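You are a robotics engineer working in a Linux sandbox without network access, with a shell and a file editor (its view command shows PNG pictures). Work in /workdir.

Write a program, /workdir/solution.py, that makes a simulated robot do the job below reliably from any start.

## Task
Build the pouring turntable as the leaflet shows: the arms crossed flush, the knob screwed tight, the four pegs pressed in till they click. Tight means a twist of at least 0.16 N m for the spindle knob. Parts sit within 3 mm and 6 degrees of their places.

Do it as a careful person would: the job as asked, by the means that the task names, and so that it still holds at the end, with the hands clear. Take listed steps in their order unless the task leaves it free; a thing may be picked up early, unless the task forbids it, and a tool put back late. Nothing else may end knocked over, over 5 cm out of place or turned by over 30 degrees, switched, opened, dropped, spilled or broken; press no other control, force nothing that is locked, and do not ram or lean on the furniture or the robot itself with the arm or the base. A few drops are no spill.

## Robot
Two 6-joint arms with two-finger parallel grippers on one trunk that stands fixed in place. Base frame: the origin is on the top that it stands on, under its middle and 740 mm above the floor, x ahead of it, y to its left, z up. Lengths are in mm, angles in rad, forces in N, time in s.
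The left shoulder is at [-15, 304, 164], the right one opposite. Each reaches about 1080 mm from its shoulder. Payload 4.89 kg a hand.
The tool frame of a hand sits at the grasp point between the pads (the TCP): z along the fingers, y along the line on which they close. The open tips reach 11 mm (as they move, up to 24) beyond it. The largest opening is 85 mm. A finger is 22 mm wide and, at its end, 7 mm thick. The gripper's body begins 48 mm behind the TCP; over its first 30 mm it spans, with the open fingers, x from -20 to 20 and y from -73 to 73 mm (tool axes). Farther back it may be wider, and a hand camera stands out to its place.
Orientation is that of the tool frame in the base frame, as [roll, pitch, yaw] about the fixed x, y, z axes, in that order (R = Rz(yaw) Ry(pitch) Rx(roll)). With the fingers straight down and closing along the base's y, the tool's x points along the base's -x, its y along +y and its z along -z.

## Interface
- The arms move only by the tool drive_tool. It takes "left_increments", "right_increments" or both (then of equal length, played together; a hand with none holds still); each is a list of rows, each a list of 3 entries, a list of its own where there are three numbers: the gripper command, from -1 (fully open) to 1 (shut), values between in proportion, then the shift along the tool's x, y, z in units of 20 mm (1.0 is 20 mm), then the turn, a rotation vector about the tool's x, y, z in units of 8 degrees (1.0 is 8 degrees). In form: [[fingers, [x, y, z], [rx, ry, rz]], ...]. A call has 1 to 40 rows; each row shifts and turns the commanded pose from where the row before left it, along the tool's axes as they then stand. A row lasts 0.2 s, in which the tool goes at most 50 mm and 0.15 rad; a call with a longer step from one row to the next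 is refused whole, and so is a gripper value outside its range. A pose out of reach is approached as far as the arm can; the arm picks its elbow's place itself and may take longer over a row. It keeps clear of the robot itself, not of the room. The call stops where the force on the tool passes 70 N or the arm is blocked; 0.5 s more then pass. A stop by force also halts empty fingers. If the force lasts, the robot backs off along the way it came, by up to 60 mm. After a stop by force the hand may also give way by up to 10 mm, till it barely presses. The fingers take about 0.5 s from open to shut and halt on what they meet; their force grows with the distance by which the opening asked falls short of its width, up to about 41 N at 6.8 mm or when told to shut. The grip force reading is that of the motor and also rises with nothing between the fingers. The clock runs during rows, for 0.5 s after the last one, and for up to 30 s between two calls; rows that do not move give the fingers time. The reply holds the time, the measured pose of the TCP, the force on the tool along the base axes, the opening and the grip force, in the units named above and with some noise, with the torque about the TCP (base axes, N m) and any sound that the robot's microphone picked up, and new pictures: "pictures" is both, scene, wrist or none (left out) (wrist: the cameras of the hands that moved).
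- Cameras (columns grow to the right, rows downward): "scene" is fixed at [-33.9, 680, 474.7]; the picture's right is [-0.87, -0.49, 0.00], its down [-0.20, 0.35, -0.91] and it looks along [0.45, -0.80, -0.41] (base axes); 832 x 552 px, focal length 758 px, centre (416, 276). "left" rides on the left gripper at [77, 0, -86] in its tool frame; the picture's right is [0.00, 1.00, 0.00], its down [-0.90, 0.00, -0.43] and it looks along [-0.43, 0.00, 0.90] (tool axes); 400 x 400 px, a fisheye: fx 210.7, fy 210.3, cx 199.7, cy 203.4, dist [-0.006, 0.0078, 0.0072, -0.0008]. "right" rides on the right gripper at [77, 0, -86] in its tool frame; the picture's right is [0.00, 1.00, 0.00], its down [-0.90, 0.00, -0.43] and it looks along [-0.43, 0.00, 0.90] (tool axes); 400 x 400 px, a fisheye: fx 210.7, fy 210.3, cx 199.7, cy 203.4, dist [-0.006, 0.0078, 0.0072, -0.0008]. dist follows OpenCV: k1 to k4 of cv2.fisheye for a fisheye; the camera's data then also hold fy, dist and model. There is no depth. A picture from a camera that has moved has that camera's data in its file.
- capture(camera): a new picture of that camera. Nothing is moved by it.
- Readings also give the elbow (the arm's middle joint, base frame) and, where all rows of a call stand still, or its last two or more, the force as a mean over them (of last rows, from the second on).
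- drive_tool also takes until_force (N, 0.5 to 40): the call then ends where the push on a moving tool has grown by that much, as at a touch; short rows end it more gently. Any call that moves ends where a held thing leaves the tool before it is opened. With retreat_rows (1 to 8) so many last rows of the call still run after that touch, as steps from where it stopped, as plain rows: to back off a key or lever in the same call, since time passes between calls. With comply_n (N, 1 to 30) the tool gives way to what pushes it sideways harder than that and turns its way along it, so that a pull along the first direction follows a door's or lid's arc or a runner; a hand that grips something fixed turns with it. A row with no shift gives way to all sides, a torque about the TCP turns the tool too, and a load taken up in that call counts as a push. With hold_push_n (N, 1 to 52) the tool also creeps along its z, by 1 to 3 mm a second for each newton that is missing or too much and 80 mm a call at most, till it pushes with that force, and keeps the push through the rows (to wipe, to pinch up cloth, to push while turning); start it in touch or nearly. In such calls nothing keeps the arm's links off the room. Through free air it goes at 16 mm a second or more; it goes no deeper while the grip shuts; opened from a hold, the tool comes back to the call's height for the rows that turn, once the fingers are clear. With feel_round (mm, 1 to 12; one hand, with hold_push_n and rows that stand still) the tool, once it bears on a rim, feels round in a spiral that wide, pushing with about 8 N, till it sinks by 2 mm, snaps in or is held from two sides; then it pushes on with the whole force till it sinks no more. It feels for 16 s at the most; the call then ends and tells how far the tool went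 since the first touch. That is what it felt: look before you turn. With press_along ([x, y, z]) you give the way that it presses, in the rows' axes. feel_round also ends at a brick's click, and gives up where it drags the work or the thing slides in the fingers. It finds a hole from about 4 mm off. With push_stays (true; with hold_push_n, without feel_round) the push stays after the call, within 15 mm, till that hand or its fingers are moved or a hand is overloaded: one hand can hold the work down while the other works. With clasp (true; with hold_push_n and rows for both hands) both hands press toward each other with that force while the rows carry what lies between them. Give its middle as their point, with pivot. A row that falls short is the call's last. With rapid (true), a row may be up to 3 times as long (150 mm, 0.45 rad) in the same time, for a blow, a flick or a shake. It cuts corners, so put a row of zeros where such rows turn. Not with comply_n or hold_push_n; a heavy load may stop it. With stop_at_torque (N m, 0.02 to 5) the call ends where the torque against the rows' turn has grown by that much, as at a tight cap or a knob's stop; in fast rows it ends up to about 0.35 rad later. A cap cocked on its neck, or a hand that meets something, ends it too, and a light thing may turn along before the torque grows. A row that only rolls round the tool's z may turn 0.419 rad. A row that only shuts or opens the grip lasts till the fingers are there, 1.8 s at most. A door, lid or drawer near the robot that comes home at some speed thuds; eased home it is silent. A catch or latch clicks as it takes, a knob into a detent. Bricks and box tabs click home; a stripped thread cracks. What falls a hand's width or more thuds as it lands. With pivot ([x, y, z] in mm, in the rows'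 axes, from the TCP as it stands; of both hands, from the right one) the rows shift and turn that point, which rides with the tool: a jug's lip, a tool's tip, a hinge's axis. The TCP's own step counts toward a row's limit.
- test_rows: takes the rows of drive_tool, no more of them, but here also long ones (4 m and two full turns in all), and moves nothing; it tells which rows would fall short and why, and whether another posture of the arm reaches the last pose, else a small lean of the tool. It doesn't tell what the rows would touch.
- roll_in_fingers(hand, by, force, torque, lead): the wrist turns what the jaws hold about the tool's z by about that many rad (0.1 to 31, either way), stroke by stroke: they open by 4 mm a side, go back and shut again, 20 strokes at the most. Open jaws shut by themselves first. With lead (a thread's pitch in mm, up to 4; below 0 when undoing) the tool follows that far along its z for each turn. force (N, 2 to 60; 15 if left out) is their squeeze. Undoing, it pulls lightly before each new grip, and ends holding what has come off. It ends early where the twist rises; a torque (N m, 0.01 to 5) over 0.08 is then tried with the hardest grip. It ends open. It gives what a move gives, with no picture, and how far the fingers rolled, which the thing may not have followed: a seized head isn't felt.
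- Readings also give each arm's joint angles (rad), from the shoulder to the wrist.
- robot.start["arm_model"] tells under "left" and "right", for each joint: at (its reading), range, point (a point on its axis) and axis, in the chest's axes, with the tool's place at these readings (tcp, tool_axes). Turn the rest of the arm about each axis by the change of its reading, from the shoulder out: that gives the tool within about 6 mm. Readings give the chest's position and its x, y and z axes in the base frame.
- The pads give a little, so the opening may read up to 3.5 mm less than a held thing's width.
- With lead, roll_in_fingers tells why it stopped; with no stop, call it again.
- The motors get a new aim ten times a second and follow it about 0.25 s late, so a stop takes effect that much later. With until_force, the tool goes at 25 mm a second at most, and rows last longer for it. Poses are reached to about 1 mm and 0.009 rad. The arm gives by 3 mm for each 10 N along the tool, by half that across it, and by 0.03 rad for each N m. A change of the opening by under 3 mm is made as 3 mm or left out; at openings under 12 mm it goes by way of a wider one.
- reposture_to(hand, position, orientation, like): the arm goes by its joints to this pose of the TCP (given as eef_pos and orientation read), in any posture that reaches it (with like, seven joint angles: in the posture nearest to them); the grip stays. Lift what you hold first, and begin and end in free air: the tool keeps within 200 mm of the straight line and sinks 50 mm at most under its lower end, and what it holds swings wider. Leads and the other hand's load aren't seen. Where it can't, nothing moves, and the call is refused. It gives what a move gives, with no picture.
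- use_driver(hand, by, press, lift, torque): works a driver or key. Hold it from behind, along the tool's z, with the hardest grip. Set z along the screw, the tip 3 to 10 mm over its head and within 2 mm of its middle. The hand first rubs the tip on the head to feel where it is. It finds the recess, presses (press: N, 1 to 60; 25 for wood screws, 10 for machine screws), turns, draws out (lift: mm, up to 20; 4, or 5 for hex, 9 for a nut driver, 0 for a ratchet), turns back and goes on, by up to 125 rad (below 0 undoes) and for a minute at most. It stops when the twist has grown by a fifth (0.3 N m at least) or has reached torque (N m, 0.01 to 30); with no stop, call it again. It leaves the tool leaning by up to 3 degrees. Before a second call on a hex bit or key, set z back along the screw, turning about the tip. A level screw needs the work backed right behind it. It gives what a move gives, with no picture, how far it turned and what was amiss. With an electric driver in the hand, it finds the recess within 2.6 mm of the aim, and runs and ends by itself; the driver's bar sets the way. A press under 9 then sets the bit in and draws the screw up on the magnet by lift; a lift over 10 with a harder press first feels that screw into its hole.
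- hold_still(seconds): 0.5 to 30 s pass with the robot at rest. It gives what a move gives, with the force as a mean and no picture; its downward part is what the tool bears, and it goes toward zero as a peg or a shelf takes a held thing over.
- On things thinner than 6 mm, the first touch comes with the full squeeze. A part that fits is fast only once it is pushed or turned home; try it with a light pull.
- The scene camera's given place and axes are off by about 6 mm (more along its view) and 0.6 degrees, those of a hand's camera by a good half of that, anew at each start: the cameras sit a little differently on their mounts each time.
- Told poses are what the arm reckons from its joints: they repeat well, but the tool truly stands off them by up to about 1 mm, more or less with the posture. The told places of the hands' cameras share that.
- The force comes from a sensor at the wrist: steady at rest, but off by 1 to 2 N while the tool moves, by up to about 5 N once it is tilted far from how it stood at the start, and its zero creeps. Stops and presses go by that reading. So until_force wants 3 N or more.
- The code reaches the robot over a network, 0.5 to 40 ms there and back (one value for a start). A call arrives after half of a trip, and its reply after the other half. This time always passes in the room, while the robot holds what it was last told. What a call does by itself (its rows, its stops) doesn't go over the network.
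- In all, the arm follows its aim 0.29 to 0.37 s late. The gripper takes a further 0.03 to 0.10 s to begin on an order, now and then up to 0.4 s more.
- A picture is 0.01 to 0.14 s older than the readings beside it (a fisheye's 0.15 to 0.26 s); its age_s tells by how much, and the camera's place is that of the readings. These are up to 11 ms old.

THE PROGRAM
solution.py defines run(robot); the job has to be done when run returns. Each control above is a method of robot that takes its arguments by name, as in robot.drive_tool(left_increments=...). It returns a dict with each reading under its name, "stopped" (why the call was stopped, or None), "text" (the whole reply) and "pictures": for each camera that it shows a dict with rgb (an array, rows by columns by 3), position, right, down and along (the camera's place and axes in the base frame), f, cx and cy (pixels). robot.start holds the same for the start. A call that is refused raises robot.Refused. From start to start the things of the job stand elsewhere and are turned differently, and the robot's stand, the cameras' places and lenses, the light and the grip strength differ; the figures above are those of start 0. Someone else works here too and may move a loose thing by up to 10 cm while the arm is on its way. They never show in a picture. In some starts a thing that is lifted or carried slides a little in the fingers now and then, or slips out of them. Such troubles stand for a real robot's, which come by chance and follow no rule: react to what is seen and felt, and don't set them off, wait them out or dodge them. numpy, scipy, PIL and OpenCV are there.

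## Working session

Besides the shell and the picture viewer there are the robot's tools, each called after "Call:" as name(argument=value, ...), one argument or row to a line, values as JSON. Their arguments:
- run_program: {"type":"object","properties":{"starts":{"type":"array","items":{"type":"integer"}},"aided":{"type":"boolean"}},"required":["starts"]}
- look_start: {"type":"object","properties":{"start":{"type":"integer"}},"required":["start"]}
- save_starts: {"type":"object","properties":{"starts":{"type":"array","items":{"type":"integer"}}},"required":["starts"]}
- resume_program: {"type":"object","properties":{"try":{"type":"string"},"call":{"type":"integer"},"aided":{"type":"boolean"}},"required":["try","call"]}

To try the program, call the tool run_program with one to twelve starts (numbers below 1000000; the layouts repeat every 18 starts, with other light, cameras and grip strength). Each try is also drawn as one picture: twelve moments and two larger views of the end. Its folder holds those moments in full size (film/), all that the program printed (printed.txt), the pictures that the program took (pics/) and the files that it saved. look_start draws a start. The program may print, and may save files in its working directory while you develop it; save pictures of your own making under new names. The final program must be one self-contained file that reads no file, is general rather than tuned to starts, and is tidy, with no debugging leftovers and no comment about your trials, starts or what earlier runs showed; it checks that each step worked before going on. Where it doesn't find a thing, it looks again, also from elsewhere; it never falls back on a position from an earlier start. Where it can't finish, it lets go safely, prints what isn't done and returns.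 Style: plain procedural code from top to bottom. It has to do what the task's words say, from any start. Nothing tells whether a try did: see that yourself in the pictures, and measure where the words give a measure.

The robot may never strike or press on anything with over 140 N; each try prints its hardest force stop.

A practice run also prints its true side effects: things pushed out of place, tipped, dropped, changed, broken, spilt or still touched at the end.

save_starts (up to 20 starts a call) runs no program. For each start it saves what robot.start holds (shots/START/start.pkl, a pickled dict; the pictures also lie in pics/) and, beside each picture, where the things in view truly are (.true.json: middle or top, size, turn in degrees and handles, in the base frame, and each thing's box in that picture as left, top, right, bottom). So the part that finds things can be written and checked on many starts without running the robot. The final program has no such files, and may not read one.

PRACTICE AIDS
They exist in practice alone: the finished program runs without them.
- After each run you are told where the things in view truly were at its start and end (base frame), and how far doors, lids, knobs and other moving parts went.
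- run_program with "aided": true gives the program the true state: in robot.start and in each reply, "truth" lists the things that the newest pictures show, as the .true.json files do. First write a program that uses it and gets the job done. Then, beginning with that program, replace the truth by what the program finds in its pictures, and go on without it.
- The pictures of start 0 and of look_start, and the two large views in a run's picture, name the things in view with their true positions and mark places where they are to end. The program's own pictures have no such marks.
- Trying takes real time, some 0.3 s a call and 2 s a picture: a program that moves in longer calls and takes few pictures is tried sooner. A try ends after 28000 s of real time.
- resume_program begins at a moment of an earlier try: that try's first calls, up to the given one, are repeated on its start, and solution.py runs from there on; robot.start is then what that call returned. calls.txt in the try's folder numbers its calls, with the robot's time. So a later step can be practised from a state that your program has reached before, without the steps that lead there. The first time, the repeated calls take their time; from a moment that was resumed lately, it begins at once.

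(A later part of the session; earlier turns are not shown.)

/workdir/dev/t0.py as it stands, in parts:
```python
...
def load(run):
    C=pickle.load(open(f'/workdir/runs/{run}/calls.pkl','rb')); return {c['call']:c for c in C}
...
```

```bash
cd /workdir && cat src/c_motion.py src/d_find.py
```

```text
# ---------------------------------------------------------------- moving

def tool():
    return tool_place(state['reading'])


def down(position, yaw, lean=0.0):
    """A place of the tool with the fingers down. At yaw 0 the camera is on the robot's side."""
    return place(position, (0, 0, yaw)) @ np.diag([-1.0, 1, -1, 1]) @ place(turn=(0, lean, 0))


def at_height(where, z):
    return shifted(where, (0, 0, z - where[2, 3]))


def wrap(angle, period=2 * np.pi):
    return (angle + period / 2) % period - period / 2


def hand_yaw(where):
    return np.arctan2(-where[0, 1], where[1, 1])


def wrist_angle(where):
    """The left arm's last joint with the hand at a place."""
    x, y = where[:2, 3] - SWING_AXIS['left']
    return wrap(hand_yaw(where) - np.arctan2(y, x) - np.arcsin(WRIST_OFFSET / np.hypot(x, y)))


def grip_command(opening):
    return float(np.clip(1 - 2 * opening / 85, -1, 1))


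def rows_through(start, goals, step, turn=0.14, hand='left'):
    """Rows along straight lines through the goals, turning the way that the wrist's range allows."""
    rows = []
    for goal in goals:
        spin = wrap(hand_yaw(goal) - hand_yaw(start))
        if hand == 'left':
            spin += 2 * np.pi * round((wrist_angle(goal) - wrist_angle(start) - spin) / (2 * np.pi))
        rest = Rotation.from_matrix((inverse(place(turn=(0, 0, spin)) @ start) @ goal)[:3, :3]).as_rotvec()
        shift = goal[:3, 3] - start[:3, 3]
        count = int(np.ceil(max(np.linalg.norm(shift) / step, (abs(spin) + np.linalg.norm(rest)) / turn, 1)))
        before = start
        for share in np.arange(1, count + 1) / count:
            after = place(turn=(0, 0, share * spin)) @ start @ place(turn=share * rest)
            after[:3, 3] = start[:3, 3] + share * shift
            change, before = inverse(before) @ after, after
            rotation = Rotation.from_matrix(change[:3, :3]).as_rotvec(degrees=True)
            rows.append([grip_command(state['opening']), (change[:3, 3] / 20).tolist(), (rotation / 8).tolist()])
        start = goal
    return rows


def move(goals, opening=None, step=40, rest=1, loaded=False, **options):
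    """Drives the left hand through the goals and rests for some rows; gives the last reply.

    A loaded hand stands off its aim, so it goes on from that aim and not from where it is.
    """
    if opening is not None:
        state['opening'] = opening
    start = state['aim'] if loaded else tool()
    rows = rows_through(start, goals, step) + [[grip_command(state['opening']), [0, 0, 0], [0, 0, 0]]] * rest
    for first in range(0, len(rows), 40):
        last = first + 40 >= len(rows)
        asked = {key: value for key, value in options.items() if last or key != 'pictures'}
        state['reading'] = state['robot'].drive_tool(left_increments=rows[first:first + 40], **asked)
        if state['reading']['stopped']:
            break
    ended_early = state['reading']['stopped'] or 'hold_push_n' in options
    state['aim'] = tool() if ended_early else (goals[-1] if goals else start)
    return state['reading']


def distance(first, second):
    return np.linalg.norm(first[:3, 3] - second[:3, 3])


def look(goals=(), rest=2, **options):
    """Goes through the goals, lets the hand come to rest and gives its camera's view."""
    reading = move(list(goals), rest=rest, pictures='wrist', **options)
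    if 'left' not in (reading['pictures'] or {}):
        reading = {**reading, 'pictures': state['robot'].capture(camera='left')['pictures']}
    return make_view(reading)


def way_to(goal):
    """Goals that lead the hand to a place at a height that clears everything on the table."""
    here = tool()
    if np.linalg.norm(here[:2, 3] - goal[:2, 3]) < 8 and abs(wrap(hand_yaw(here) - hand_yaw(goal))) < 0.2:
        return [goal]
    height = max(TRAVEL, min(here[2, 3], goal[2, 3]))
    return ([at_height(here, height)] * int(here[2, 3] < height - 5)
            + [at_height(goal, height)] * int(goal[2, 3] < height - 5) + [goal])


def reachable(goals):
    if any(abs(wrist_angle(goal)) > 2.9 for goal in goals):
        return False
    rows = rows_through(tool(), goals, step=120, turn=0.5)
    return 'would fall short' not in state['robot'].test_rows(left_increments=rows[:40])['text']


def draw_back(hand):
    """Lifts a hand that starts by the leaflet over its top edge and brings it back in front of it."""
    start = tool_place(state['reading'], hand)
    if start[0, 3] > BEFORE_LEAFLET:
        raised = at_height(start, max(start[2, 3], OVER_LEAFLET))
        rows = rows_through(start, [raised, shifted(raised, (BEFORE_LEAFLET - start[0, 3], 0, 0))], step=30, hand=hand)
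        state['reading'] = state['robot'].drive_tool(**{hand + '_increments': rows})


def park_right_arm():
    """Swings the idle arm round to the side, out of the working arm's way."""
    start = tool_place(state['reading'], 'right')
    first = state['reading']['right_joint angles'][0]
    goals = [at_height(start, 235)]
    for angle in np.linspace(first, -2.7, 11)[1:]:
        xy = SWING_AXIS['right'] + apply(place(turn=(0, 0, angle)), (430, WRIST_OFFSET, 0))[:2]
        goals.append(down((*xy, 235), hand_yaw(start) + angle - first))
    rows = rows_through(start, goals, step=48, hand='right')
    for first in range(0, len(rows), 40):
        state['reading'] = state['robot'].drive_tool(right_increments=rows[first:first + 40])


# ---------------------------------------------------------------- finding things

def lookout(spot, **options):
    return look(way_to(down(spot[:3], spot[3])), **options)


def view_middle(view, z):
    """The point at height z in the middle of the picture's free part."""
    eye = camera_place(view)
    ray = eye[:3, :3] @ (0, -0.3, 1)
    return eye[:3, 3] + ray * (z - eye[2, 3]) / ray[2]


def best_fit(name, guesses, view, slack, search):
    """The best of the fits from some guesses; the knob's eight corners may point any way."""
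    if name == KNOB:
        guesses = [guess @ place(turn=(0, 0, turn)) for guess in guesses for turn in np.radians([0, 15, 30])]
        slack = (*slack[:5], 0.2)
    return max((fit(name, guess, [view], slack, search) for guess in guesses), key=lambda result: result[1])


def fit_upright(name, guess, view, search=5):
    """Fits a part that lies level at guess's height, within some pixels of guess."""
    if name not in ARMS:
        return best_fit(name, [guess], view, (5, 5, 0, 0, 0, 0), search)
    slack = (5, 5, 0, 0, 0, 0.06)
    best = guess, 0.0
    for side, turn in itertools.product((0, -7, 7), (0, -0.05, 0.05)):
        where = fit(name, guess @ place((0, side, 0), (0, 0, turn)), [view], slack, search)[0]
        found = fit(name, slid_along(view, name, where, 16 * search), [view], slack, 0)
        best = max(best, found, key=lambda result: result[1])
        if best[1] > 0.8:
            break
    return best


def fit_loose(name, guess, view, search=5):
    """Fits a part near guess: upright, or else resting askew on something if that explains much more."""
    upright, quality = fit_upright(name, guess, view, search)
    if quality > 0.8 or coloured(view, name, upright) < 0.15:
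        return upright, quality
    level = place(upright[:3, 3], (0, 0, heading(upright)))
    ray = camera_place(view)[:3, 3] - level[:3, 3]
    leans = [(0.3, 0, 0), (-0.3, 0, 0), (0, 0.08, 0), (0, -0.08, 0)] if name in ARMS else circle(0, 0.3, 0, 6)
    guesses = [shifted(level, ray * rise / ray[2]) @ place(turn=lean) for rise in (0, 8, 20) for lean in leans]
    askew = best_fit(name, guesses, view, (5, 5, 6, 0.2, 0.05 if name in ARMS else 0.2, 0.06 * (name in ARMS)), search)
    return askew if askew[1] > max(quality + 0.12, 0.7) and askew[0][2, 3] > 0 else (upright, quality)


def spot_parts(view, name, floor):
    """The places of the parts of one kind that show in a view, the surest first."""
    height = SIZE[name][2]
    top = RIMS[name][-1][1] if name in RIMS else height / 2
    found = []
    for guess in candidates(view, name, view_middle(view, floor + height / 2 + top), 200):
        fitting = fit_loose if name == state['to do'][0] and not found else fit_upright
        where, quality = fitting(name, shifted(guess, (0, 0, -top)), view)
        if quality > 0.62 and coloured(view, name, where) > (0.3 if name in ARMS else 0.6):
            found.append((quality, where))
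    kept = []
    for _, where in sorted(found, key=lambda item: -item[0]):
        if all(distance(where, other) > 12 for other in kept):
            kept.append(where)
    return kept


def note_parts(view):
    """Takes in where the loose parts lie that show in a view."""
    for name in dict.fromkeys(state['to do']):
        found = [where for where in spot_parts(view, name, 7 if name == PEG else TRAY_FLOOR)
                 if np.linalg.norm(where[:2, 3] - state['foot'][:2, 3]) > 20]
        if name == PEG:
            found += [old for old in state['loose'][name] if all(distance(old, new) > 12 for new in found)]
        if found:
            state['loose'][name] = found if name == PEG else found[:1]


def find_part(name):
    """Takes a part's place from the notes, or else looks for it, beginning near where it was last seen."""
    near = state['last seen'].get(name, LOOKOUTS[1 if name in ARMS else 2][:2])
    for spot in sorted(LOOKOUTS, key=lambda spot: np.linalg.norm(np.subtract(spot[:2], near))):
        if state['loose'][name]:
            break
        note_parts(lookout(spot, opening=85))
    if not state['loose'][name]:
        raise Unfinished(f"the {name} can't be found")
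    where = state['loose'][name].pop(0)
    state['last seen'][name] = where[:2, 3]
    return where


def find_foot():
    for spot in LOOKOUTS:
        view = lookout(spot)
        for guess in candidates(view, FOOT, view_middle(view, 12), 200):
            where, quality = fit(FOOT, at_height(guess, 49), [view], (10, 10, 10, 0, 0, 0))
            if quality > 0.6 and coloured(view, FOOT, where) > 0.4:
                state['foot'] = at_height(where, 49)
                return
    raise Unfinished("the foot can't be found")


def calibrate_camera():
    """Looks at the foot from all round to learn how the camera sits on the hand."""
    for _ in range(3):
        state['mount'] = told_mount(state['robot'].start)
        find_foot()
        views = []
        for yaw, lean, reach, side in ((0, 0, 120, 0), (0, -0.35, 125, 0), (-1, 0, 200, 0), (-2, 0.3, 150, 0),
                                       (-3, 0, 125, 0), (-2, 0, 125, 50), (-1, 0, 125, -50), (0, 0, 200, 0),
                                       (1, 0, 130, 0)):
            goal = down((*state['foot'][:2, 3], 0), yaw, lean) @ place((0, side, -reach))
            views.append(look([goal]))
        fits = [fit_mount(views, state['foot'], depth) for depth in (-9, -6, -3, 0, 3, 6, 9)]
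        error, state['mount'], state['foot'] = min(fits, key=lambda result: result[0])
        if error < 0.28:
            return
    raise Unfinished("the hand's camera can't be calibrated")


def see_foot(view):
    """Brings the foot's place up to date; tells whether it shows where it was."""
    where, quality = fit(FOOT, state['foot'], [view], (4, 4, 0, 0, 0, 0), 6)
    if quality > 0.45:
        state['foot'] = where
    return quality > 0.45
```

```bash
cd /workdir && cat src/e_steps.py; cat dev/wrap.py
```

```text
# ---------------------------------------------------------------- picking up

def grip_at(name, where, yaw):
    """The tool's place for taking an upright part; an arm's middle comes to lie under the camera."""
    back = ARM_GRIP if name in ARMS else 0
    return down(where[:3, 3], yaw) @ place((-back, 0, -GRIP_HEIGHT[name]))


def finger_room(name, where, yaw):
    """How far each open finger would stay from the other loose parts."""
    fingers = apply(grip_at(name, where, yaw), [(0, side * (SIZE[name][1] / 2 + 13), 0) for side in (-1, 1)])
    room = np.full(2, 25.0)
    for other, places in state['loose'].items():
        for there in places:
            if distance(there, where) > 10:
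                local = np.abs(apply(inverse(there), fingers)[:, :2])
                local[:, 0] = np.maximum(local[:, 0] - (SIZE[other][0] - SIZE[other][1]) / 2, 0)
                room = np.minimum(room, np.linalg.norm(local, axis=1) - SIZE[other][1] / 2 - 13)
    return room


def choose_yaw(name, where, avoid):
    """A heading of the hand that reaches the part and leaves the fingers room."""
    if name in ARMS:
        yaws = [wrap(heading(where), np.pi), wrap(heading(where), np.pi) - np.pi]
    else:
        yaws = sorted(np.radians(np.arange(-255, 105, 15)),
                      key=lambda yaw: 6 * abs(yaw + np.pi / 2) - min(*finger_room(name, where, yaw), 15))
    yaws = sorted(yaws, key=lambda yaw: sum(abs(wrap(yaw - bad, np.pi)) < 0.5 for bad in avoid))
    for yaw in yaws:
        grip = grip_at(name, where, yaw)
        if reachable(way_to(shifted(grip, (0, 0, 45))) + [grip]):
            return yaw
    raise Unfinished(f'the {name} lies out of reach')


def gripping(name):
    return state['opening'] == 0 and abs(state['reading']['left_finger_gap'] - SIZE[name][1] + 1) < 4.5


def in_tool(name, view, where):
    """A part's place in the tool's frame, with its x turned as near to the hand's heading as its shape allows."""
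    held = inverse(view['tool']) @ where
    turn = heading(down((0, 0, 0), 0) @ held)
    return held @ place(turn=(0, 0, (wrap(turn, np.pi) if name in ARMS else 0) - turn))


def let_go(name):
    move([], opening=SIZE[name][1] + 14, rest=3)
    move([at_height(tool(), 150)], step=20, rest=0)


def draw_clear(name, room):
    """Nips the top edge of a part that is hemmed in and draws it toward the finger that has more room."""
    move([], opening=0, rest=3)
    move([tool() @ place((0, 15 * np.sign(room[1] - room[0]), 0))], step=4, until_force=10)
    move([], opening=SIZE[name][1] + 10, rest=3)


def reach_round(name, where, blocked):
    """Brings the open fingers down round a part; gives its place if they are ready to close on it."""
    yaw = choose_yaw(name, where, blocked)
    above = look(way_to(shifted(grip_at(name, where, yaw), (0, 0, 45))), opening=SIZE[name][1] + (7 if blocked else 14))
    where, quality = fit_loose(name, where, above, 10)
    if quality < 0.55 or coloured(above, name, where) < 0.15:
        return None
    if name in ARMS:
        yaw += wrap(heading(where) - yaw, np.pi)
    grip = grip_at(name, where, yaw)
    move([shifted(grip, (0, 0, 35))], rest=0)
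    if move([grip], step=10, rest=0, until_force=8)['stopped']:
        blocked.append(yaw)
        move([shifted(tool(), (0, 0, 2))])
    near = look()
    where, quality = fit_loose(name, where, near, 3)
    raised = fit(name, where, [above, near], (3, 3, 3, 0, 0, 0), 0)[0]
    if abs(raised[2, 3] - where[2, 3]) > 2.5:
        where, quality = fit_upright(name, raised, near, 3)
    off = tool()[:3, 3] - grip_at(name, where, yaw)[:3, 3]
    centred, room = quality > 0.45 and np.linalg.norm(off[:2]) < 3, finger_room(name, where, yaw)
    if centred and off[2] < (2.5 if len(blocked) < 4 else 10):
        return where
    if centred and len(blocked) == 2 and min(room) < 0:
        draw_clear(name, room)
    elif quality > 0.45:
        state['loose'][name].insert(0, where)
    move([shifted(tool(), (0, 0, 45))])
    return None


def pick_up(name):
    """Takes a part and lifts it a little; gives its place in the tool's frame.

    A part that lies askew is first laid level where it came from.
    """
    blocked = []
    for _ in range(10):
        where = reach_round(name, find_part(name), blocked)
        if where is None:
            continue
        view = look(opening=0, rest=4)
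        level = tilt(where) < 0.04
        if level or name not in state['taken at']:
            state['taken at'][name] = tool()
        held = in_tool(name, view, fit_upright(name, where, view, 4)[0])
        if gripping(name):
            move([shifted(tool(), (0, 0, 20))], step=8, rest=0)
        if gripping(name) and level:
            return held
        put_back(name)
        blocked.clear()
    raise Unfinished(f"the {name} can't be picked up")


def see_held(name, view, held):
    """The part's place in the tool's frame, and whether it shows well. An arm that slides also dips."""
    before = view['tool'] @ held
    guesses = [shifted(before, (0, 0, -slide)) @ place(turn=(0, np.radians(dip) * (name in ARMS), 0))
               for slide, dip in ((0, 0), (2, -2), (4, -4), (6, -6), (-1.5, 3), (-3, 6))]
    where, quality = best_fit(name, guesses, view, (0.4, 0.4, 1.2, 0.003, 0.015, 0.01), 0)
    if quality < 0.6 or abs(where[2, 3] - before[2, 3]) < 1.3:
        where, quality = best_fit(name, [before], view, (1, 1, 0, 0, 0, 0.02), 0)
    return (in_tool(name, view, where) if quality > 0.5 else held), gripping(name) and quality > 0.5


def put_back(name):
    """Sets a held part down again where it was taken from; one that is stuck stays where it is."""
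    if gripping(name) and not move([at_height(tool(), TRAVEL)], step=5, rest=0, until_force=15)['stopped']:
        move(way_to(shifted(state['taken at'][name], (0, 0, 30))))
        move([state['taken at'][name]], step=5, rest=0, until_force=4)
        state['last seen'][name] = tool()[:2, 3]
    let_go(name)


# ---------------------------------------------------------------- the spindle

def on_spindle(z, yaw):
    return place((*state['foot'][:2, 3], z), (0, 0, yaw))


def carrying(held, where):
    """The tool's place that brings a held part to where."""
    return where @ inverse(held)


def see_arm(name, view, yaw):
    """An arm's place on the spindle, looked for about a heading and then all round; None if it doesn't show."""
    for span in (9, 90):
        guesses = [on_spindle(SEAT[name], yaw + turn) for turn in np.radians(np.arange(-span, span + 1, 3))]
        guesses = [guess for guess in guesses if coloured(view, name, guess) > 0.3]
        if guesses:
            where, quality = best_fit(name, guesses, view, (0.4, 0.4, 0.5, 0.005, 0.015, 0.06), 0)
            if quality > 0.45:
                return where
    return None


def hover_over_spindle(name, held, yaw):
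    """Holds a part just over the spindle; gives its place in the tool's frame, or None if the grip is lost."""
    top = SPINDLE_TOP + SIZE[name][2] / 2
    for _ in range(3):
        view = look(way_to(carrying(held, on_spindle(top + 25, yaw))))
        held, well_held = see_held(name, view, held)
        if not well_held:
            return None
        if not see_foot(view):
            find_foot()
            continue
        black = see_arm(BLACK, view, state['cross']) if name == TEAL else None
        if black is not None:
            state['cross'] = heading(black)
            yaw += wrap(state['cross'] + np.pi / 2 - yaw, np.pi)
        held, well_held = see_held(name, look([carrying(held, on_spindle(top + 6, yaw))]), held)
        move([carrying(held, on_spindle(top + 2, yaw))])
        return held if well_held else None
    raise Unfinished("the foot doesn't stay in sight")


def over_seat(name, held):
    return (tool() @ held)[2, 3] - SEAT[name]


def lower(name, held, force):
    """Lowers a held part toward its seat till it touches."""
    move([shifted(tool(), (0, 0, -4 - over_seat(name, held)))], step=2.5, rest=0, until_force=force)


def slide_down(name, held):
    """Works a part down the spindle, feeling round where it catches; gives its place in the tool's frame."""
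    for attempt, force in enumerate((4, 7, 4, 4, 4)):
        if attempt > 1:
            move([], rest=3, hold_push_n=6, feel_round=3)
        lower(name, held, force)
        held = see_held(name, look(), held)[0]
        if over_seat(name, held) < 2 or not gripping(name):
            break
    return held


def shows_seated(name, yaw):
    """Looks whether a part lies at its seat; one that shows higher up the spindle is noted as loose."""
    view = look(way_to(down(on_spindle(150, 0)[:3, 3], yaw)))
    see_foot(view)
    guesses = [on_spindle(z, yaw) for z in np.arange(SEAT[name], SPINDLE_TOP + 14, 3)]
    where, quality = best_fit(name, guesses, view, (0.5, 0.5, 2, 0, 0, 0.06 * (name in ARMS)), 0)
    if quality < 0.6 or coloured(view, name, where) < 0.3:
        return False
    if where[2, 3] > SEAT[name] + 2.5:
        state['loose'][name] = [where]
    return where[2, 3] <= SEAT[name] + 2.5


def thread_on(name):
    """Takes a ring or an arm and slides it down the spindle; tells whether it lies at its seat."""
    yaw = {BLACK: state['cross'], TEAL: state['cross'] + np.pi / 2}.get(name, -np.pi / 2)
    held = pick_up(name)
    for _ in range(3):
        held = hover_over_spindle(name, held, yaw)
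        if held is None:
            break
        held = slide_down(name, held)
        if not gripping(name):
            break
        if over_seat(name, held) < 2:
            let_go(name)
            return True
        move([shifted(tool(), (0, 0, SPINDLE_TOP + 25 - SEAT[name] - over_seat(name, held)))], step=8)
    put_back(name)
    return shows_seated(name, yaw)


def screw_on_knob():
    """Takes the knob, sets it on the thread and screws it down; tells whether it is tight."""
    yaw = -np.pi / 4
    held = hover_over_spindle(KNOB, pick_up(KNOB), yaw)
    if held is None:
        put_back(KNOB)
        shows_seated(KNOB, yaw)
        return False
    lower(KNOB, held, 4)
    for _ in range(6):
        state['reading'] = state['robot'].roll_in_fingers(hand='left', by=12, lead=THREAD_PITCH, torque=KNOB_TORQUE)
        tight = 'rose to the torque' in state['reading']['text']
        if tight:
            break
    screwed_down = over_seat(KNOB, held) < 2.5
    let_go(KNOB)
    if not tight or not (screwed_down or shows_seated(KNOB, yaw)):
        raise Unfinished("the knob doesn't screw down tight")
    return True


# ---------------------------------------------------------------- the pegs

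def hole_place(arm, yaw):
    """The top of the arm's end hole toward a heading, with x pointing outward."""
    flip = np.pi * (abs(wrap(heading(arm) - yaw)) > np.pi / 2)
    top = arm @ place(turn=(0, 0, flip)) @ place((PEG_CIRCLE, 0, SIZE[BLACK][2] / 2))
    return place((*top[:2, 3], ARM_TOP), (0, 0, heading(top)))


def peg_over(hole, held, out, z, lean):
    """The tool's place with the peg's tip out and z from the hole, its top leaning outward."""
    peg = hole @ place((out, 0, z), (0, np.radians(lean), 0)) @ place((0, 0, SIZE[PEG][2] / 2))
    return carrying(held, peg)


def choose_twist(hole, held):
    """A turn of the hand about the peg with which the arm reaches the hole."""
    for angle in np.radians([0, 25, -25, 50, -50]):
        twist = place(turn=(0, 0, angle))
        goals = [peg_over(hole, held @ twist, 0, z, lean) for z, lean in ((24, 0), (-7, PEG_LEAN), (-20, PRESS_LEAN))]
        if reachable(way_to(goals[0]) + goals[1:]):
            return twist
    raise Unfinished("a peg's hole is out of reach")


def tip_depth(held):
    return ARM_TOP - apply(tool() @ held, (0, 0, -SIZE[PEG][2] / 2))[2]


def force_in(frame):
    return frame[:3, :3].T @ state['reading']['left_force']


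def enter_hole(hole, held):
    """Dips the leaning stem's edge into the hole, slides it to the wall and rights it."""
    move([peg_over(hole, held, 2.5, 6, PEG_LEAN)], step=8, rest=2)
    zero = force_in(hole)
    move([peg_over(hole, held, 2.5, -5, PEG_LEAN)], step=3, rest=0)
    for out in np.arange(1.2, -2.5, -0.7):
        move([peg_over(hole, held, out, -6.5, PEG_LEAN)], loaded=True, rest=2)
        if force_in(hole)[0] - zero[0] > 3.5:
            break
    move([peg_over(hole, held, out + 0.6 * share, -6.5 - 2.5 * share, PEG_LEAN + (PRESS_LEAN - PEG_LEAN) * share)
          for share in np.linspace(0, 1, 8)[1:]], loaded=True)
    move([peg_over(hole, held, out + 1, -18, PRESS_LEAN)], step=2, loaded=True, rest=0, until_force=4)
    move([], rest=2)
    return tip_depth(held) - 0.45 * (force_in(hole)[2] - zero[2]) > 8.5


def press_home():
    """Presses the peg down step by step; tells whether it clicked."""
    for _ in range(12):
        reading = move([shifted(state['aim'], (0, 0, -2))], loaded=True, rest=2)
        if 'snap' in reading['text']:
            return True
        if reading['left_force'][2] > 24:
            break
    return False


def find_hole(quarter, view=None):
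    """The hole at a quarter of the cross, brought up to date by a view if its arm shows there."""
    name, yaw = ARMS[quarter % 2], state['cross'] + quarter * np.pi / 2
    arm = None if view is None else see_arm(name, view, yaw)
    if arm is not None:
        state['cross'] += wrap(heading(arm) - yaw, np.pi)
    return hole_place(on_spindle(SEAT[name], yaw) if arm is None else arm, yaw)


def set_peg(quarter):
    """Takes a peg and presses it into the hole at a quarter of the cross; tells whether it clicked."""
    held = pick_up(PEG)
    for _ in range(8):
        expected = find_hole(quarter)
        twist = choose_twist(expected, held)
        view = look(way_to(peg_over(expected, held @ twist, 0, 24, 0)))
        held, well_held = see_held(PEG, view, held)
        if not well_held:
            break
        see_foot(view)
        hole = find_hole(quarter, view)
        if distance(hole, expected) > 15:
            continue
        if enter_hole(hole, held @ twist) and press_home():
            move([shifted(state['aim'], (0, 0, 16))], step=3, loaded=True)
            let_go(PEG)
            return True
        move([shifted(state['aim'], (0, 0, 30))], step=5, loaded=True, rest=0)
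    put_back(PEG)
    return False


# ---------------------------------------------------------------- the job

def fit_part(name):
    """One go at the next part; tells whether it then sits in its place."""
    if name == PEG:
        return set_peg(len(state['to do']) - 2)
    return screw_on_knob() if name == KNOB else thread_on(name)


def build():
    draw_back('left')
    draw_back('right')
    move(way_to(down(LOOKOUTS[0][:3], 0)))
    park_right_arm()
    calibrate_camera()
    while state['to do']:
        name = state['to do'][0]
        if not any(fit_part(name) for _ in range(4)):
            raise Unfinished(f"the {name} doesn't go into its place")
        state['to do'].pop(0)


def run(robot):
    order = [BEARING, HUB, BLACK, TEAL, COLLAR, KNOB, PEG, PEG, PEG, PEG]
    state.update({'robot': robot, 'reading': robot.start, 'opening': 85, 'white': None, 'cross': -np.pi / 4,
                  'to do': order, 'loose': {name: [] for name in order}, 'last seen': {}, 'taken at': {}})
    try:
        build()
    except (Unfinished, robot.Refused) as trouble:
        print(f"Not finished: {trouble}. Still to fit: {', '.join(state['to do'])}.")
        if gripping(state['to do'][0]):
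            put_back(state['to do'][0])
    move(way_to(down(LOOKOUTS[0][:3], 0)))

# ======== practice wrapper
import sys, pickle, time as _time, traceback, functools
np.set_printoptions(suppress=True, precision=2, linewidth=250)
_LOG=open('log.txt','w'); _CALLS=[]; _DEPTH=[0]
def log(*a): print('  '*_DEPTH[0]+' '.join(str(x) for x in a),file=_LOG,flush=True)
def _fmt(x):
    if isinstance(x,np.ndarray) and x.shape==(4,4):
        return f"<{x[0,3]:.1f},{x[1,3]:.1f},{x[2,3]:.1f} h{np.degrees(heading(x)):.1f} t{np.degrees(tilt(x)):.1f}>"
    if isinstance(x,dict): return 'view' if 'lens' in x else 'dict'
    if isinstance(x,(list,tuple)): return '['+', '.join(_fmt(v) for v in x)+']'
    if isinstance(x,(float,np.floating)): return f'{x:.2f}'
    return str(x)
def _trace(name,enter=False):
    f=globals()[name]
    def g(*a,**k):
        if enter: log('>>',name,_fmt(a))
        _DEPTH[0]+=1
        try: r=f(*a,**k)
        finally: _DEPTH[0]-=1
        log('<<' if enter else '==',name,'' if enter else _fmt(a),'->',_fmt(r)); return r
    globals()[name]=g
class _Proxy:
    def __init__(s,r): s.r=r; s.start=r.start; s.Refused=r.Refused; s.n=0; s.pics=0
    def __getattr__(s,name):
        f=getattr(s.r,name)
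        def g(**k):
            r=f(**k); s.n+=1
            if name=='test_rows':
                log(f'#{s.n} test_rows',r['text'][:160].replace('\n',' ')); return r
            extra=[l[:100].replace('(left hand): the force on the tool changed by as much as was asked; the commanded p','') for l in r['text'].split('\n') if l and not l.startswith(('left_','right_','chest','clock','left joints','right joints','picture','truth'))]
            opts={a:(len(b) if 'incr' in a else b) for a,b in k.items()}
            if 'left_eef_pos' in r:
                T=tool_place(r)
                log(f"#{s.n} {name[:5]} {list(opts.values())} t{r['clock']:.0f} {r['left_eef_pos']} y{np.degrees(hand_yaw(T)):.1f} F{r['left_force']} gap{r['left_finger_gap']}",*extra)
            rec={a:b for a,b in r.items() if a not in('pictures',)}; rec.update(call=s.n,kind=name,opts=opts,mount=state.get('mount'),white=state.get('white'),todo=list(state.get('to do',[])))
            for cam,p in (r.get('pictures') or {}).items():
                s.pics+=1; rec['pic']={a:b for a,b in p.items() if a!='rgb'}; rec['png']=cv2.imencode('.png',np.asarray(p['rgb']))[1]
                if r.get('truth') and state.get('to do') and 'left_eef_pos' in r:
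                    for t in r['truth']:
                        n={'spindle foot':FOOT,'spindle knob':KNOB,'canvas peg':PEG}.get(t['name'],t['name'])
                        if n==state['to do'][0] and np.linalg.norm(np.subtract(t['centre'],T[:3,3]))<(130 if n!=PEG else 70):
                            log('     truth',n,t['centre'],'yaw',t['yaw'],'tilt',t['tilt'],'in tool',apply(inverse(T),t['centre']).round(1))
            _CALLS.append(rec); return r
        return g
for _n in ('fit_part','pick_up','reach_round','put_back','draw_clear','thread_on','screw_on_knob','set_peg','enter_hole','press_home','calibrate_camera','hover_over_spindle'): _trace(_n,True)
for _n in globals().get('_TRACED',('see_held','see_foot','see_arm','choose_yaw','spot_parts','shows_seated','choose_twist','find_part')): _trace(_n)
_bf=best_fit
def best_fit(name,guesses,view,slack,search):
    r=_bf(name,guesses,view,slack,search)
    if 'spot_parts' not in [sys._getframe(i).f_code.co_name for i in (2,3,4)]: log('   fit',sys._getframe(1).f_code.co_name,name,_fmt(r),'col %.2f'%coloured(view,name,r[0]))
    return r
_fu=fit_upright
def fit_upright(name,guess,view,*a):
    r=_fu(name,guess,view,*a)
    if a and name in ARMS: log('   fit upright',name,_fmt(r),'col %.2f'%coloured(view,name,r[0]))
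    return r
_fl=fit_loose
def fit_loose(name,guess,view,*a):
    r=_fl(name,guess,view,*a)
    if a or tilt(r[0])>0.01: log('   fit loose',name,_fmt(r),'col %.2f'%coloured(view,name,r[0]))
    return r
_run=run
def run(robot):
    p=_Proxy(robot)
    try: _run(p)
    except Exception: log(traceback.format_exc()); print(traceback.format_exc()[-900:])
    log('mount',state['mount'][:3,3]); print('left',state['to do'],'clock',state['reading']['clock'],'calls',p.n,'pics',p.pics)
    pickle.dump(_CALLS,open('calls.pkl','wb'))
```

```bash
cd /workdir && ls; ls shots | head -30 | tr '\n' ' '; ls runs | tail -30 | tr '\n' ' '; ls shots/0 shots/0/pics 2>/dev/null; cat shots/0/pics/000_scene.true.json | head -c 3500
```

```text
__pycache__
dev
mk.sh
pics
runs
shots
solution.py
src
start0
0 1 10 11 12 13 14 15 16 17 2 3 32 4 45 46 47 48 49 5 50 51 52 53 54 55 56 6 7 8 020_start48 020_start49 020_start50 020_start51 020_start52 020_start53 020_start54 020_start55 020_start56 022_start46 022_start48 022_start50 023_start45 023_start47 023_start49 023_start51 024_start49 025_start49 026_start56 026_start57 026_start58 026_start59 026_start60 026_start61 026_start62 026_start63 026_start64 026_start65 026_start66 026_start67 shots/0:
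pics
start.pkl

shots/0/pics:
000_left.json
000_left.png
000_left.true.json
000_right.json
000_right.png
000_right.true.json
000_scene.json
000_scene.png
000_scene.true.json
{"time_s": 0.0, "things": [{"name": "spindle foot", "centre": [331.0, -23.0, 49.0], "size": [170.0, 170.0, 98.0], "yaw": -2.0, "tilt": 0, "foot_top_z": [0.0, 98.0], "box": [375, 302, 518, 415]}, {"name": "ball bearing", "centre": [194.0, -270.0, 10.0], "size": [32.0, 32.0, 12.0], "yaw": 89.0, "tilt": 0, "foot_top_z": [4.0, 16.0], "box": [607, 306, 632, 324]}, {"name": "hub disc", "centre": [198.0, -370.0, 12.0], "size": [56.0, 56.0, 16.0], "yaw": 89.0, "tilt": 0, "foot_top_z": [4.0, 20.0], "box": [617, 275, 632, 299]}, {"name": "nylon collar", "centre": [269.0, -272.0, 9.0], "size": [28.0, 28.0, 10.0], "yaw": 89.0, "tilt": 0, "foot_top_z": [4.0, 14.0], "box": [557, 296, 578, 311]}, {"name": "black arm", "centre": [323.0, 261.0, 12.0], "size": [260.0, 26.0, 16.0], "yaw": 175.0, "tilt": 0, "foot_top_z": [4.0, 20.0], "box": [196, 445, 402, 552]}, {"name": "teal arm", "centre": [316.0, 192.0, 12.0], "size": [260.0, 26.0, 16.0], "yaw": 175.0, "tilt": 0, "foot_top_z": [4.0, 20.0], "box": [250, 413, 437, 517]}, {"name": "spindle knob", "centre": [278.0, -372.0, 17.0], "size": [38.0, 38.0, 25.0], "yaw": 89.0, "tilt": 0, "foot_top_z": [4.0, 29.0], "box": [574, 263, 598, 283]}, {"name": "canvas peg", "centre": [345.0, -253.0, 24.0], "size": [18.0, 18.0, 34.0], "yaw": 89.0, "tilt": 0, "foot_top_z": [7.0, 41.0], "box": [507, 275, 521, 294]}, {"name": "canvas peg", "centre": [344.0, -303.0, 24.0], "size": [18.0, 18.0, 34.0], "yaw": 89.0, "tilt": 0, "foot_top_z": [7.0, 41.0], "box": [521, 264, 534, 282]}, {"name": "canvas peg", "centre": [343.0, -353.0, 24.0], "size": [18.0, 18.0, 34.0], "yaw": 89.0, "tilt": 0, "foot_top_z":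 [7.0, 41.0], "box": [535, 253, 547, 271]}, {"name": "canvas peg", "centre": [342.0, -403.0, 24.0], "size": [18.0, 18.0, 34.0], "yaw": 89.0, "tilt": 0, "foot_top_z": [7.0, 41.0], "box": [547, 243, 559, 260]}, {"name": "turntable leaflet", "centre": [596.0, -11.0, 133.0], "size": [420.0, 193.0, 265.0], "yaw": -92.0, "tilt": 0, "foot_top_z": [0.0, 265.0], "box": [69, 102, 412, 427]}, {"name": "turntable arms tray", "centre": [319.0, 227.0, 6.0], "size": [170.0, 300.0, 11.0], "yaw": -95.0, "tilt": 0, "foot_top_z": [0.0, 11.0], "box": [157, 401, 458, 552]}]}
```

```bash
cd /workdir && cat dev/x.py; cat dev/ev.py; cat dev/f.sh; head -20 runs/026_start64/log.txt
```

```text
exec(open('/workdir/dev/t0.py').read())
def chain(start,reading,hand):
    m=start['arm_model'][hand]; q=reading[hand+'_joint angles']
    T=np.eye(4); pts=[]
    J=m['joints'] if 'joints' in m else m
    for j,a in zip(J,q):
        p=np.array(j['point'],float); ax=np.array(j['axis'],float)
        pts.append(apply(T,p)+np.array([0,0,164]))
        T=T@place(p)@place(turn=ax*(a-j['at']))@place(-p)
    return np.array(pts).round(0), (apply(T,m['tcp'])+[0,0,164]).round(0)
st=pickle.load(open('/workdir/shots/50/start.pkl','rb'))
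print(st['arm_model']['right'])
for r in ('022_start46','023_start49','026_start58','026_start61','026_start64'):
    C=load(r); c=C[2]; p,t=chain(st,c,'right'); print(r,c['right_eef_pos'],t,p[3:].tolist())
print()
for r in sorted(glob.glob('/workdir/runs/02[236]_*')):
    C=load(r.split('/')[-1]); c=C[1]
    if 'right_increments' in C[2]['opts'] and C[2]['opts']['right_increments']<15: print(r[-11:],'R',c['right_eef_pos'],'->',C[2]['right_eef_pos'],C[2]['stopped'] is not None)
print()
for s in sorted(map(int,[p.split('/')[-1] for p in glob.glob('/workdir/shots/*')])):
    d=pickle.load(open(f'/workdir/shots/{s}/start.pkl','rb'))
    if d['left_eef_pos'][2]>285: print(s,'L',d['left_eef_pos'],chain(st,d,'left')[0][3:].tolist())
    if d['right_eef_pos'][2]>270: print(s,'R',d['right_eef_pos'],chain(st,d,'right')[0][3:].tolist())
exec(open('/workdir/dev/t0.py').read())
import os
for run in sorted(glob.glob('/workdir/runs/'+sys.argv[1]+'*')):
    run=os.path.basename(run); C=load(run); print('=====',run)
    last={}; ref=None
    for k,c in C.items():
        if 'thud' in c.get('text',''): print(k,'THUD',c['todo'][:1])
        if 'left_eef_pos' not in c: continue
        T=tool_place(c); n=c['todo'][0] if c['todo'] else None
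        if 'leaves' in (c['stopped'] or '') or 'left the' in (c['stopped'] or '') or 'slip' in (c['stopped'] or ''): print(k,c['stopped'][:100])
        gripped=n and abs(c['left_finger_gap']-SIZE[n][1]+1)<3
        if not gripped: ref=None
        for t in c.get('truth') or []:
            m=NAMES.get(t['name'],t['name']); p=np.array(t['centre'])
            if 'png' not in c: continue
            if m==n and gripped and np.linalg.norm(p-T[:3,3])<50:
                h=apply(inverse(T),p)
                if ref is not None and (np.linalg.norm(h-ref[0])>1.8 or abs(t['tilt']-ref[1])>1.5): print(k,'slide',m,ref[0].round(1),'->',h.round(1),'tilt',ref[1],t['tilt'],'tooltilt %.0f'%(180-np.degrees(tilt(T))),'gap',c['left_finger_gap'])
                ref=(h,t['tilt']); last.pop(m,None)
            elif m in SIZE and m!=PEG:
                if m in last and np.linalg.norm(p-last[m][1])>8 and p[2]<50: print(k,'moved',m,last[m][1],'->',p,'since',last[m][0],'doing',n)
                last[m]=(k,p)
f () 
{ 
    cut -c1-200 runs/$1/log.txt | awk -v a="#$2 " -v b="#$3 " 'index($0,a){p=1} index($0,b){p=0} p' | grep -v -E "find_part|test_rows|see_held|see_foot|-> \[\]";
    echo ...........
}
#1 drive [7] t2 [449.7, 9.7, 310.7] y0.1 F[0.3, 0.2, 0.3] gap85.2
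#2 drive [7] t4 [449.5, 9.7, 309.8] y0.1 F[0.9, 0.2, 0.3] gap85.2 the right forearm leant on something, up to 45 N hardest press of base, trunk or arm so far: 32 N stops so far: 1 stopped in row 3 (right hand): the arm was blocked; the commanded pose is now the measured one
#3 drive [5] t6 [330.2, 0.4, 240.2] y0.1 F[0.3, 0.0, 0.0] gap85.2 hardest press of base, trunk or arm so far: 32 N stops so far: 1
#4 drive [31] t12 [330.1, 0.3, 240.2] y0.0 F[0.4, 0.0, 0.0] gap85.2 hardest press of base, trunk or arm so far: 32 N stops so far: 1
>> calibrate_camera []
  #5 drive [3, 'wrist'] t14 [330.2, 0.5, 240.1] y0.1 F[0.5, 0.4, 0.1] gap85.2 hardest press of base, trunk or arm so far: 32 N stops so far: 1
  #6 drive [6, 'wrist'] t16 [364.0, 11.5, 120.0] y-0.0 F[-0.2, 0.2, 0.2] gap85.2 hardest press of base, trunk or arm so far: 32 N stops so far: 1
  #7 drive [5, 'wrist'] t17 [321.0, 12.8, 117.3] y-0.0 F[0.4, 0.6, 0.7] gap85.2 hardest press of base, trunk or arm so far: 32 N stops so far: 1
  #8 drive [12, 'wrist'] t20 [362.9, 12.4, 200.0] y-57.6 F[0.1, 0.0, 0.1] gap85.2 hardest press of base, trunk or arm so far: 32 N stops so far: 1
  #9 drive [12, 'wrist'] t23 [346.0, -27.7, 143.3] y-114.1 F[0.3, 1.0, -0.7] gap85.2 hardest press of base, trunk or arm so far: 32 N stops so far: 1
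  #10 drive [12, 'wrist'] t26 [363.7, 12.3, 124.8] y-171.9 F[-0.1, 0.1, -0.1] gap85.2 hardest press of base, trunk or arm so far: 32 N stops so far: 1
  #11 drive [10, 'wrist'] t29 [409.1, -8.0, 124.6] y-114.9 F[0.0, 0.4, 0.1] gap85.2 hardest press of base, trunk or arm so far: 32 N stops so far: 1
  #12 drive [10, 'wrist'] t32 [321.4, -14.2, 124.4] y-57.3 F[0.2, 0.5, -0.2] gap85.2 hardest press of base, trunk or arm so far: 32 N stops so far: 1
  #13 drive [10, 'wrist'] t34 [363.9, 12.6, 200.8] y0.1 F[0.0, 0.4, 0.0] gap85.2 hardest press of base, trunk or arm so far: 32 N stops so far: 1
  #14 drive [10, 'wrist'] t37 [363.3, 12.7, 130.3] y57.0 F[0.3, 0.0, 0.2] gap85.2 hardest press of base, trunk or arm so far: 32 N stops so far: 1
<< calibrate_camera  -> None
>> fit_part [ball bearing]
  >> thread_on [ball bearing]
    >> pick_up [ball bearing]
        #15 drive [22, 'wrist'] t43 [290.7, -299.6, 199.9] y-89.9 F[0.3, 0.3, -0.3] gap85.2 hardest press of base, trunk or arm so far: 32 N stops so far: 1
```

```bash
cd /workdir && cat > dev/x2.py <<'EOF'
exec(open('/workdir/dev/t0.py').read())
import json
rows=[]
for s in sorted(map(int,[p.split('/')[-1] for p in glob.glob('/workdir/shots/*')])):
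    d=pickle.load(open(f'/workdir/shots/{s}/start.pkl','rb'))
    t=json.load(open(f'/workdir/shots/{s}/pics/000_scene.true.json'))['things']
    lf=[x for x in t if 'leaflet' in x['name']]
    oth=[(x['name'],x['centre'],x['size']) for x in t if x['centre'][2]>60 and 'leaflet' not in x['name']]
    print(s,'L',np.round(d['left_eef_pos']).astype(int).tolist(),'R',np.round(d['right_eef_pos']).astype(int).tolist(), 'leaf',lf[0]['centre'][:2] if lf else None,lf[0]['yaw'] if lf else None, oth)
EOF
python3 dev/x2.py; for r in runs/022_* runs/023_* runs/026_*; do echo $r; head -3 $r/log.txt | cut -c1-150; done 2>/dev/null | head -10
```

```text
0 L [475, -8, 298] R [295, -770, 312] leaf [596.0, -11.0] -92.0 []
1 L [539, 155, 254] R [503, -392, 223] leaf [594.0, 77.0] -89.0 []
2 L [474, -14, 266] R [399, -394, 313] leaf [571.0, -21.0] -88.0 []
3 L [561, 10, 252] R [490, -522, 253] leaf [580.0, 52.0] -89.0 []
4 L [561, 28, 223] R [302, -245, 327] leaf [560.0, -45.0] -87.0 []
5 L [561, 23, 222] R [404, -389, 279] leaf [591.0, -31.0] -88.0 []
6 L [559, 49, 223] R [304, -365, 322] leaf [586.0, 46.0] -90.0 []
7 L [475, -5, 256] R [431, -451, 265] leaf [594.0, 22.0] -90.0 []
8 L [598, 6, 293] R [522, -430, 223] leaf [542.0, -6.0] -92.0 []
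9 L [561, 36, 305] R [261, -288, 351] leaf [576.0, 40.0] -95.0 []
10 L [560, 40, 285] R [523, -405, 224] leaf [599.0, 15.0] -90.0 [('dial tray', [517.0, 35.0, 665.0], [220.0, 310.0, 49.0]), ('clock movement', [404.0, 35.0, 671.0], [56.0, 56.0, 54.0]), ('poured dial', [562.0, 35.0, 693.0], [200.0, 200.0, 17.0])]
11 L [473, -41, 296] R [398, -499, 246] leaf [599.0, 15.0] -90.0 [('dial tray', [517.0, 35.0, 665.0], [220.0, 310.0, 49.0]), ('clock movement', [404.0, 35.0, 671.0], [56.0, 56.0, 54.0]), ('hour marker', [457.0, -157.0, 650.0], [13.0, 13.0, 11.0])]
12 L [553, -98, 280] R [272, -390, 348] leaf [585.0, -95.0] -94.0 []
13 L [561, -4, 223] R [280, -269, 333] leaf [598.0, 8.0] -89.0 []
14 L [555, 86, 223] R [278, -271, 341] leaf [571.0, -62.0] -87.0 []
15 L [561, -8, 307] R [539, -512, 255] leaf [599.0, 15.0] -90.0 []
16 L [557, 71, 223] R [409, -385, 274] leaf [593.0, 22.0] -90.0 []
17 L [473, -32, 223] R [529, -592, 252] leaf [584.0, -85.0] -92.0 []
32 L [552, 99, 278] R [276, -273, 329] leaf [571.0, -62.0] -87.0 []
45 L [561, -13, 223] R [276, -274, 352] leaf [576.0, 40.0] -95.0 []
46 L [557, 60, 271] R [619, -492, 223] leaf [599.0, 15.0] -90.0 []
47 L [474, -21, 297] R [276, -273, 340] leaf [599.0, 15.0] -90.0 []
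48 L [473, -28, 287] R [447, -662, 279] leaf [585.0, -95.0] -94.0 []
49 L [475, 9, 298] R [520, -490, 272] leaf [598.0, 8.0] -89.0 []
50 L [642, 80, 268] R [284, -265, 329] leaf [571.0, -62.0] -87.0 []
51 L [560, 29, 222] R [388, -453, 302] leaf [599.0, 15.0] -90.0 []
52 L [559, 43, 223] R [417, -444, 246] leaf [593.0, 22.0] -90.0 []
53 L [472, -45, 222] R [394, -400, 274] leaf [584.0, -85.0] -92.0 []
54 L [472, -47, 255] R [284, -762, 300] leaf [596.0, -11.0] -92.0 []
55 L [557, 66, 268] R [538, -303, 248] leaf [594.0, 77.0] -89.0 []
56 L [560, 44, 272] R [412, -471, 280] leaf [571.0, -21.0] -88.0 []
runs/022_start46
#1 drive [6] t2 [449.9, 60.0, 310.1] y-0.1 F[0.5, 0.5, 0.0] gap85.1
#2 drive [9] t4 [450.3, 59.9, 310.0] y-0.1 F[0.2, 0.3, -0.2] gap85.1 the right forearm leant on something, up to 52 N stops so far: 1 stopped in row 4
#3 drive [5] t6 [329.5, 0.6, 239.9] y-0.1 F[0.5, 0.8, 0.9] gap85.1 stops so far: 1
runs/022_start48
#1 drive [2] t1 [449.9, -28.1, 309.4] y-0.0 F[0.2, 0.4, 0.2] gap85.3
#2 drive [5] t3 [330.2, -0.5, 240.7] y-0.0 F[0.3, 0.2, 0.3] gap85.3
#3 drive [21] t8 [330.4, -0.6, 240.7] y-0.0 F[0.3, 0.1, 0.3] gap85.3
runs/022_start50
#1 drive [9] t2 [450.1, 79.8, 310.2] y0.1 F[0.2, 0.4, 0.3] gap85.1
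```

View /workdir/shots/50/pics/000_scene.png

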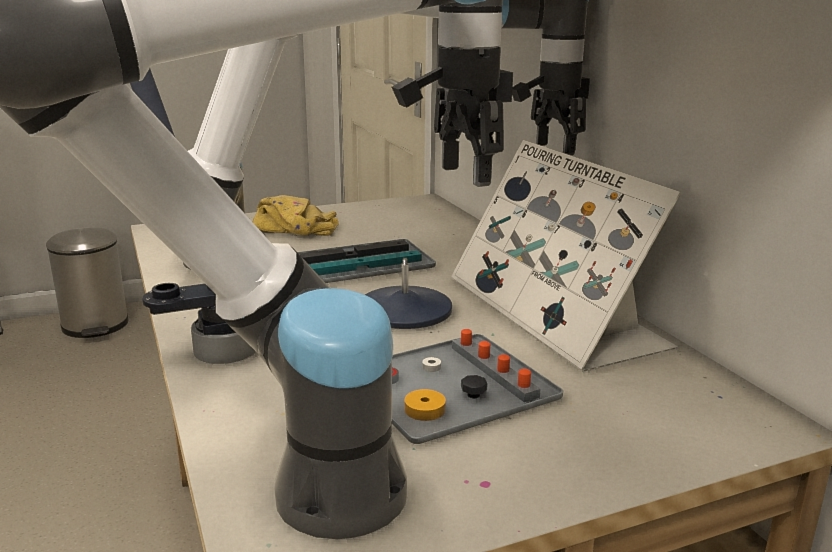

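```bash
cd /workdir && cat > dev/x3.py <<'EOF'
import pickle,numpy as np
d=pickle.load(open('/workdir/shots/50/start.pkl','rb')); p=d['pictures']['scene']
for u,v,z in ((525,140,265),(678,190,265),(452,277,0),(583,367,0)):
    r=np.array(p['along'])+np.array(p['right'])*(u-p['cx'])/p['f']+np.array(p['down'])*(v-p['cy'])/p['f']
    e=np.array(p['position']); print((e+r*(z-e[2])/r[2]).round())
EOF
python3 dev/x3.py; grep -h "roll_" runs/026_start5[67]/log.txt | cut -c1-400; python3 - <<'EOF'
import pickle
C=pickle.load(open('/workdir/runs/026_start57/calls.pkl','rb'))
for c in C:
    if c['kind']=='roll_in_fingers': print({k:v for k,v in c.items() if k in('stopped','fingers rolled')}, [k for k in c.keys()]); 
print(c['text'])
for c in C:
    if c['kind']=='roll_in_fingers': t=c['text']
print(t)
EOF
```

```text
[607. 150. 265.]
[ 625. -260.  265.]
[463. 162.   0.]
[ 488. -256.   -0.]
    #116 roll_ ['left', 12, 1.25, 0.22] t274 [303.8, 28.4, 130.4] y167.3 F[-0.1, 0.0, -0.9] gap55.2 fingers rolled: 12.008 strokes: 5
    #117 roll_ ['left', 12, 1.25, 0.22] t325 [304.0, 28.0, 128.2] y-160.2 F[0.1, -0.1, -0.1] gap55.2 fingers rolled: 12.008 strokes: 5
    #118 roll_ ['left', 12, 1.25, 0.22] t376 [303.5, 28.3, 126.4] y-127.4 F[0.5, 0.4, -1.1] gap54.9 fingers rolled: 12.008 strokes: 5
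    #119 roll_ ['left', 12, 1.25, 0.22] t400 [303.2, 28.0, 126.6] y-17.0 F[0.8, 0.1, -0.9] gap54.9 fingers rolled: 1.833 strokes: 3 stopped: the twist at the wrist rose to the torque asked for
    #106 roll_ ['left', 12, 1.25, 0.22] t260 [333.9, 1.8, 128.6] y168.2 F[0.1, -0.2, 0.4] gap54.8 fingers rolled: 12.008 strokes: 5
    #107 roll_ ['left', 12, 1.25, 0.22] t312 [333.4, 1.8, 126.3] y-159.1 F[-0.1, -0.4, 0.3] gap54.8 fingers rolled: 12.008 strokes: 5
    #108 roll_ ['left', 12, 1.25, 0.22] t364 [333.4, 2.3, 125.0] y-125.9 F[0.1, 0.2, 0.3] gap54.8 fingers rolled: 12.008 strokes: 5
    #109 roll_ ['left', 12, 1.25, 0.22] t389 [333.2, 2.2, 125.7] y-47.4 F[0.2, 0.0, 0.4] gap54.8 fingers rolled: 1.361 strokes: 3 stopped: the twist at the wrist rose to the torque asked for
{'stopped': None, 'fingers rolled': 12.008} ['stopped', 'text', 'clock', 'left_eef_pos', 'left_orientation', 'left_force', 'left_mean force', 'left_torque', 'left_finger_gap', 'left_finger_force', 'left_joint angles', 'left_elbow', 'right_eef_pos', 'right_orientation', 'right_force', 'right_mean force', 'right_torque', 'right_finger_gap', 'right_finger_force', 'right_joint angles', 'right_elbow', 'chest position', 'chest axes', 'fingers rolled', 'strokes', 'truth', 'call', 'kind', 'opts', 'mount', 'white', 'todo']
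{'stopped': None, 'fingers rolled': 12.008} ['stopped', 'text', 'clock', 'left_eef_pos', 'left_orientation', 'left_force', 'left_mean force', 'left_torque', 'left_finger_gap', 'left_finger_force', 'left_joint angles', 'left_elbow', 'right_eef_pos', 'right_orientation', 'right_force', 'right_mean force', 'right_torque', 'right_finger_gap', 'right_finger_force', 'right_joint angles', 'right_elbow', 'chest position', 'chest axes', 'fingers rolled', 'strokes', 'truth', 'call', 'kind', 'opts', 'mount', 'white', 'todo']
{'stopped': None, 'fingers rolled': 12.008} ['stopped', 'text', 'clock', 'left_eef_pos', 'left_orientation', 'left_force', 'left_mean force', 'left_torque', 'left_finger_gap', 'left_finger_force', 'left_joint angles', 'left_elbow', 'right_eef_pos', 'right_orientation', 'right_force', 'right_mean force', 'right_torque', 'right_finger_gap', 'right_finger_force', 'right_joint angles', 'right_elbow', 'chest position', 'chest axes', 'fingers rolled', 'strokes', 'truth', 'call', 'kind', 'opts', 'mount', 'white', 'todo']
{'stopped': 'the twist at the wrist rose to the torque asked for', 'fingers rolled': 1.361} ['stopped', 'text', 'clock', 'left_eef_pos', 'left_orientation', 'left_force', 'left_mean force', 'left_torque', 'left_finger_gap', 'left_finger_force', 'left_joint angles', 'left_elbow', 'right_eef_pos', 'right_orientation', 'right_force', 'right_mean force', 'right_torque', 'right_finger_gap', 'right_finger_force', 'right_joint angles', 'right_elbow', 'chest position', 'chest axes', 'fingers rolled', 'strokes', 'truth', 'call', 'kind', 'opts', 'mount', 'white', 'todo']
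clock: 395.2
left_eef_pos: [329.6, -0.1, 240.3]
left_orientation: [-3.141, 0.004, -3.14]
left_force: [0.5, 0.0, 0.1]
left_torque: [0.0, 0.08, 0.0]
left_finger_gap: 51.6
left_finger_force: 0.0
left_joint angles: [0.73, 0.009, 0.0, 1.84, 1.85, 1.574, 0.731]
left_elbow: [58.2, 413.2, 589.0]
right_eef_pos: [-271.8, -725.9, 235.3]
right_orientation: [3.14, -0.003, 0.885]
right_force: [0.4, 0.6, 0.4]
right_torque: [-0.07, 0.05, 0.01]
right_finger_gap: 85.2
right_finger_force: 0.0
right_joint angles: [-2.698, -0.105, 0.0, 1.958, 1.848, 1.571, -0.442]
right_elbow: [102.9, -406.9, 587.0]
left joints allow a turn about the tool's z of: [3.665, -2.269]
chest position: [0.0, -0.0, 163.9]
chest axes: [[1.0, 0.0, 0.0], [0.0, 1.0, 0.0], [0.0, 0.0, 1.0]]
clock: 389.0
left_eef_pos: [333.2, 2.2, 125.7]
left_orientation: [3.133, -0.007, 2.315]
left_force: [0.2, 0.0, 0.4]
left_mean force: [0.18, 0.0, 0.34]
left_torque: [-0.01, 0.04, 0.02]
left_finger_gap: 54.8
left_finger_force: 0.1
left_joint angles: [0.724, 0.134, 0.0, 2.023, 2.15, 1.58, -0.103]
left_elbow: [97.9, 377.0, 584.8]
right_eef_pos: [-271.8, -725.9, 235.3]
right_orientation: [3.14, -0.003, 0.885]
right_force: [-0.1, 0.5, 0.1]
right_mean force: [0.25, 0.29, 0.2]
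right_torque: [-0.07, -0.02, 0.01]
right_finger_gap: 85.2
right_finger_force: 0.1
right_joint angles: [-2.698, -0.105, 0.0, 1.958, 1.848, 1.571, -0.442]
right_elbow: [102.9, -406.9, 587.0]
chest position: [0.0, -0.0, 163.9]
chest axes: [[1.0, 0.0, 0.0], [0.0, 1.0, 0.0], [0.0, 0.0, 1.0]]
fingers rolled: 1.361
strokes: 3
stopped: the twist at the wrist rose to the torque asked for
```

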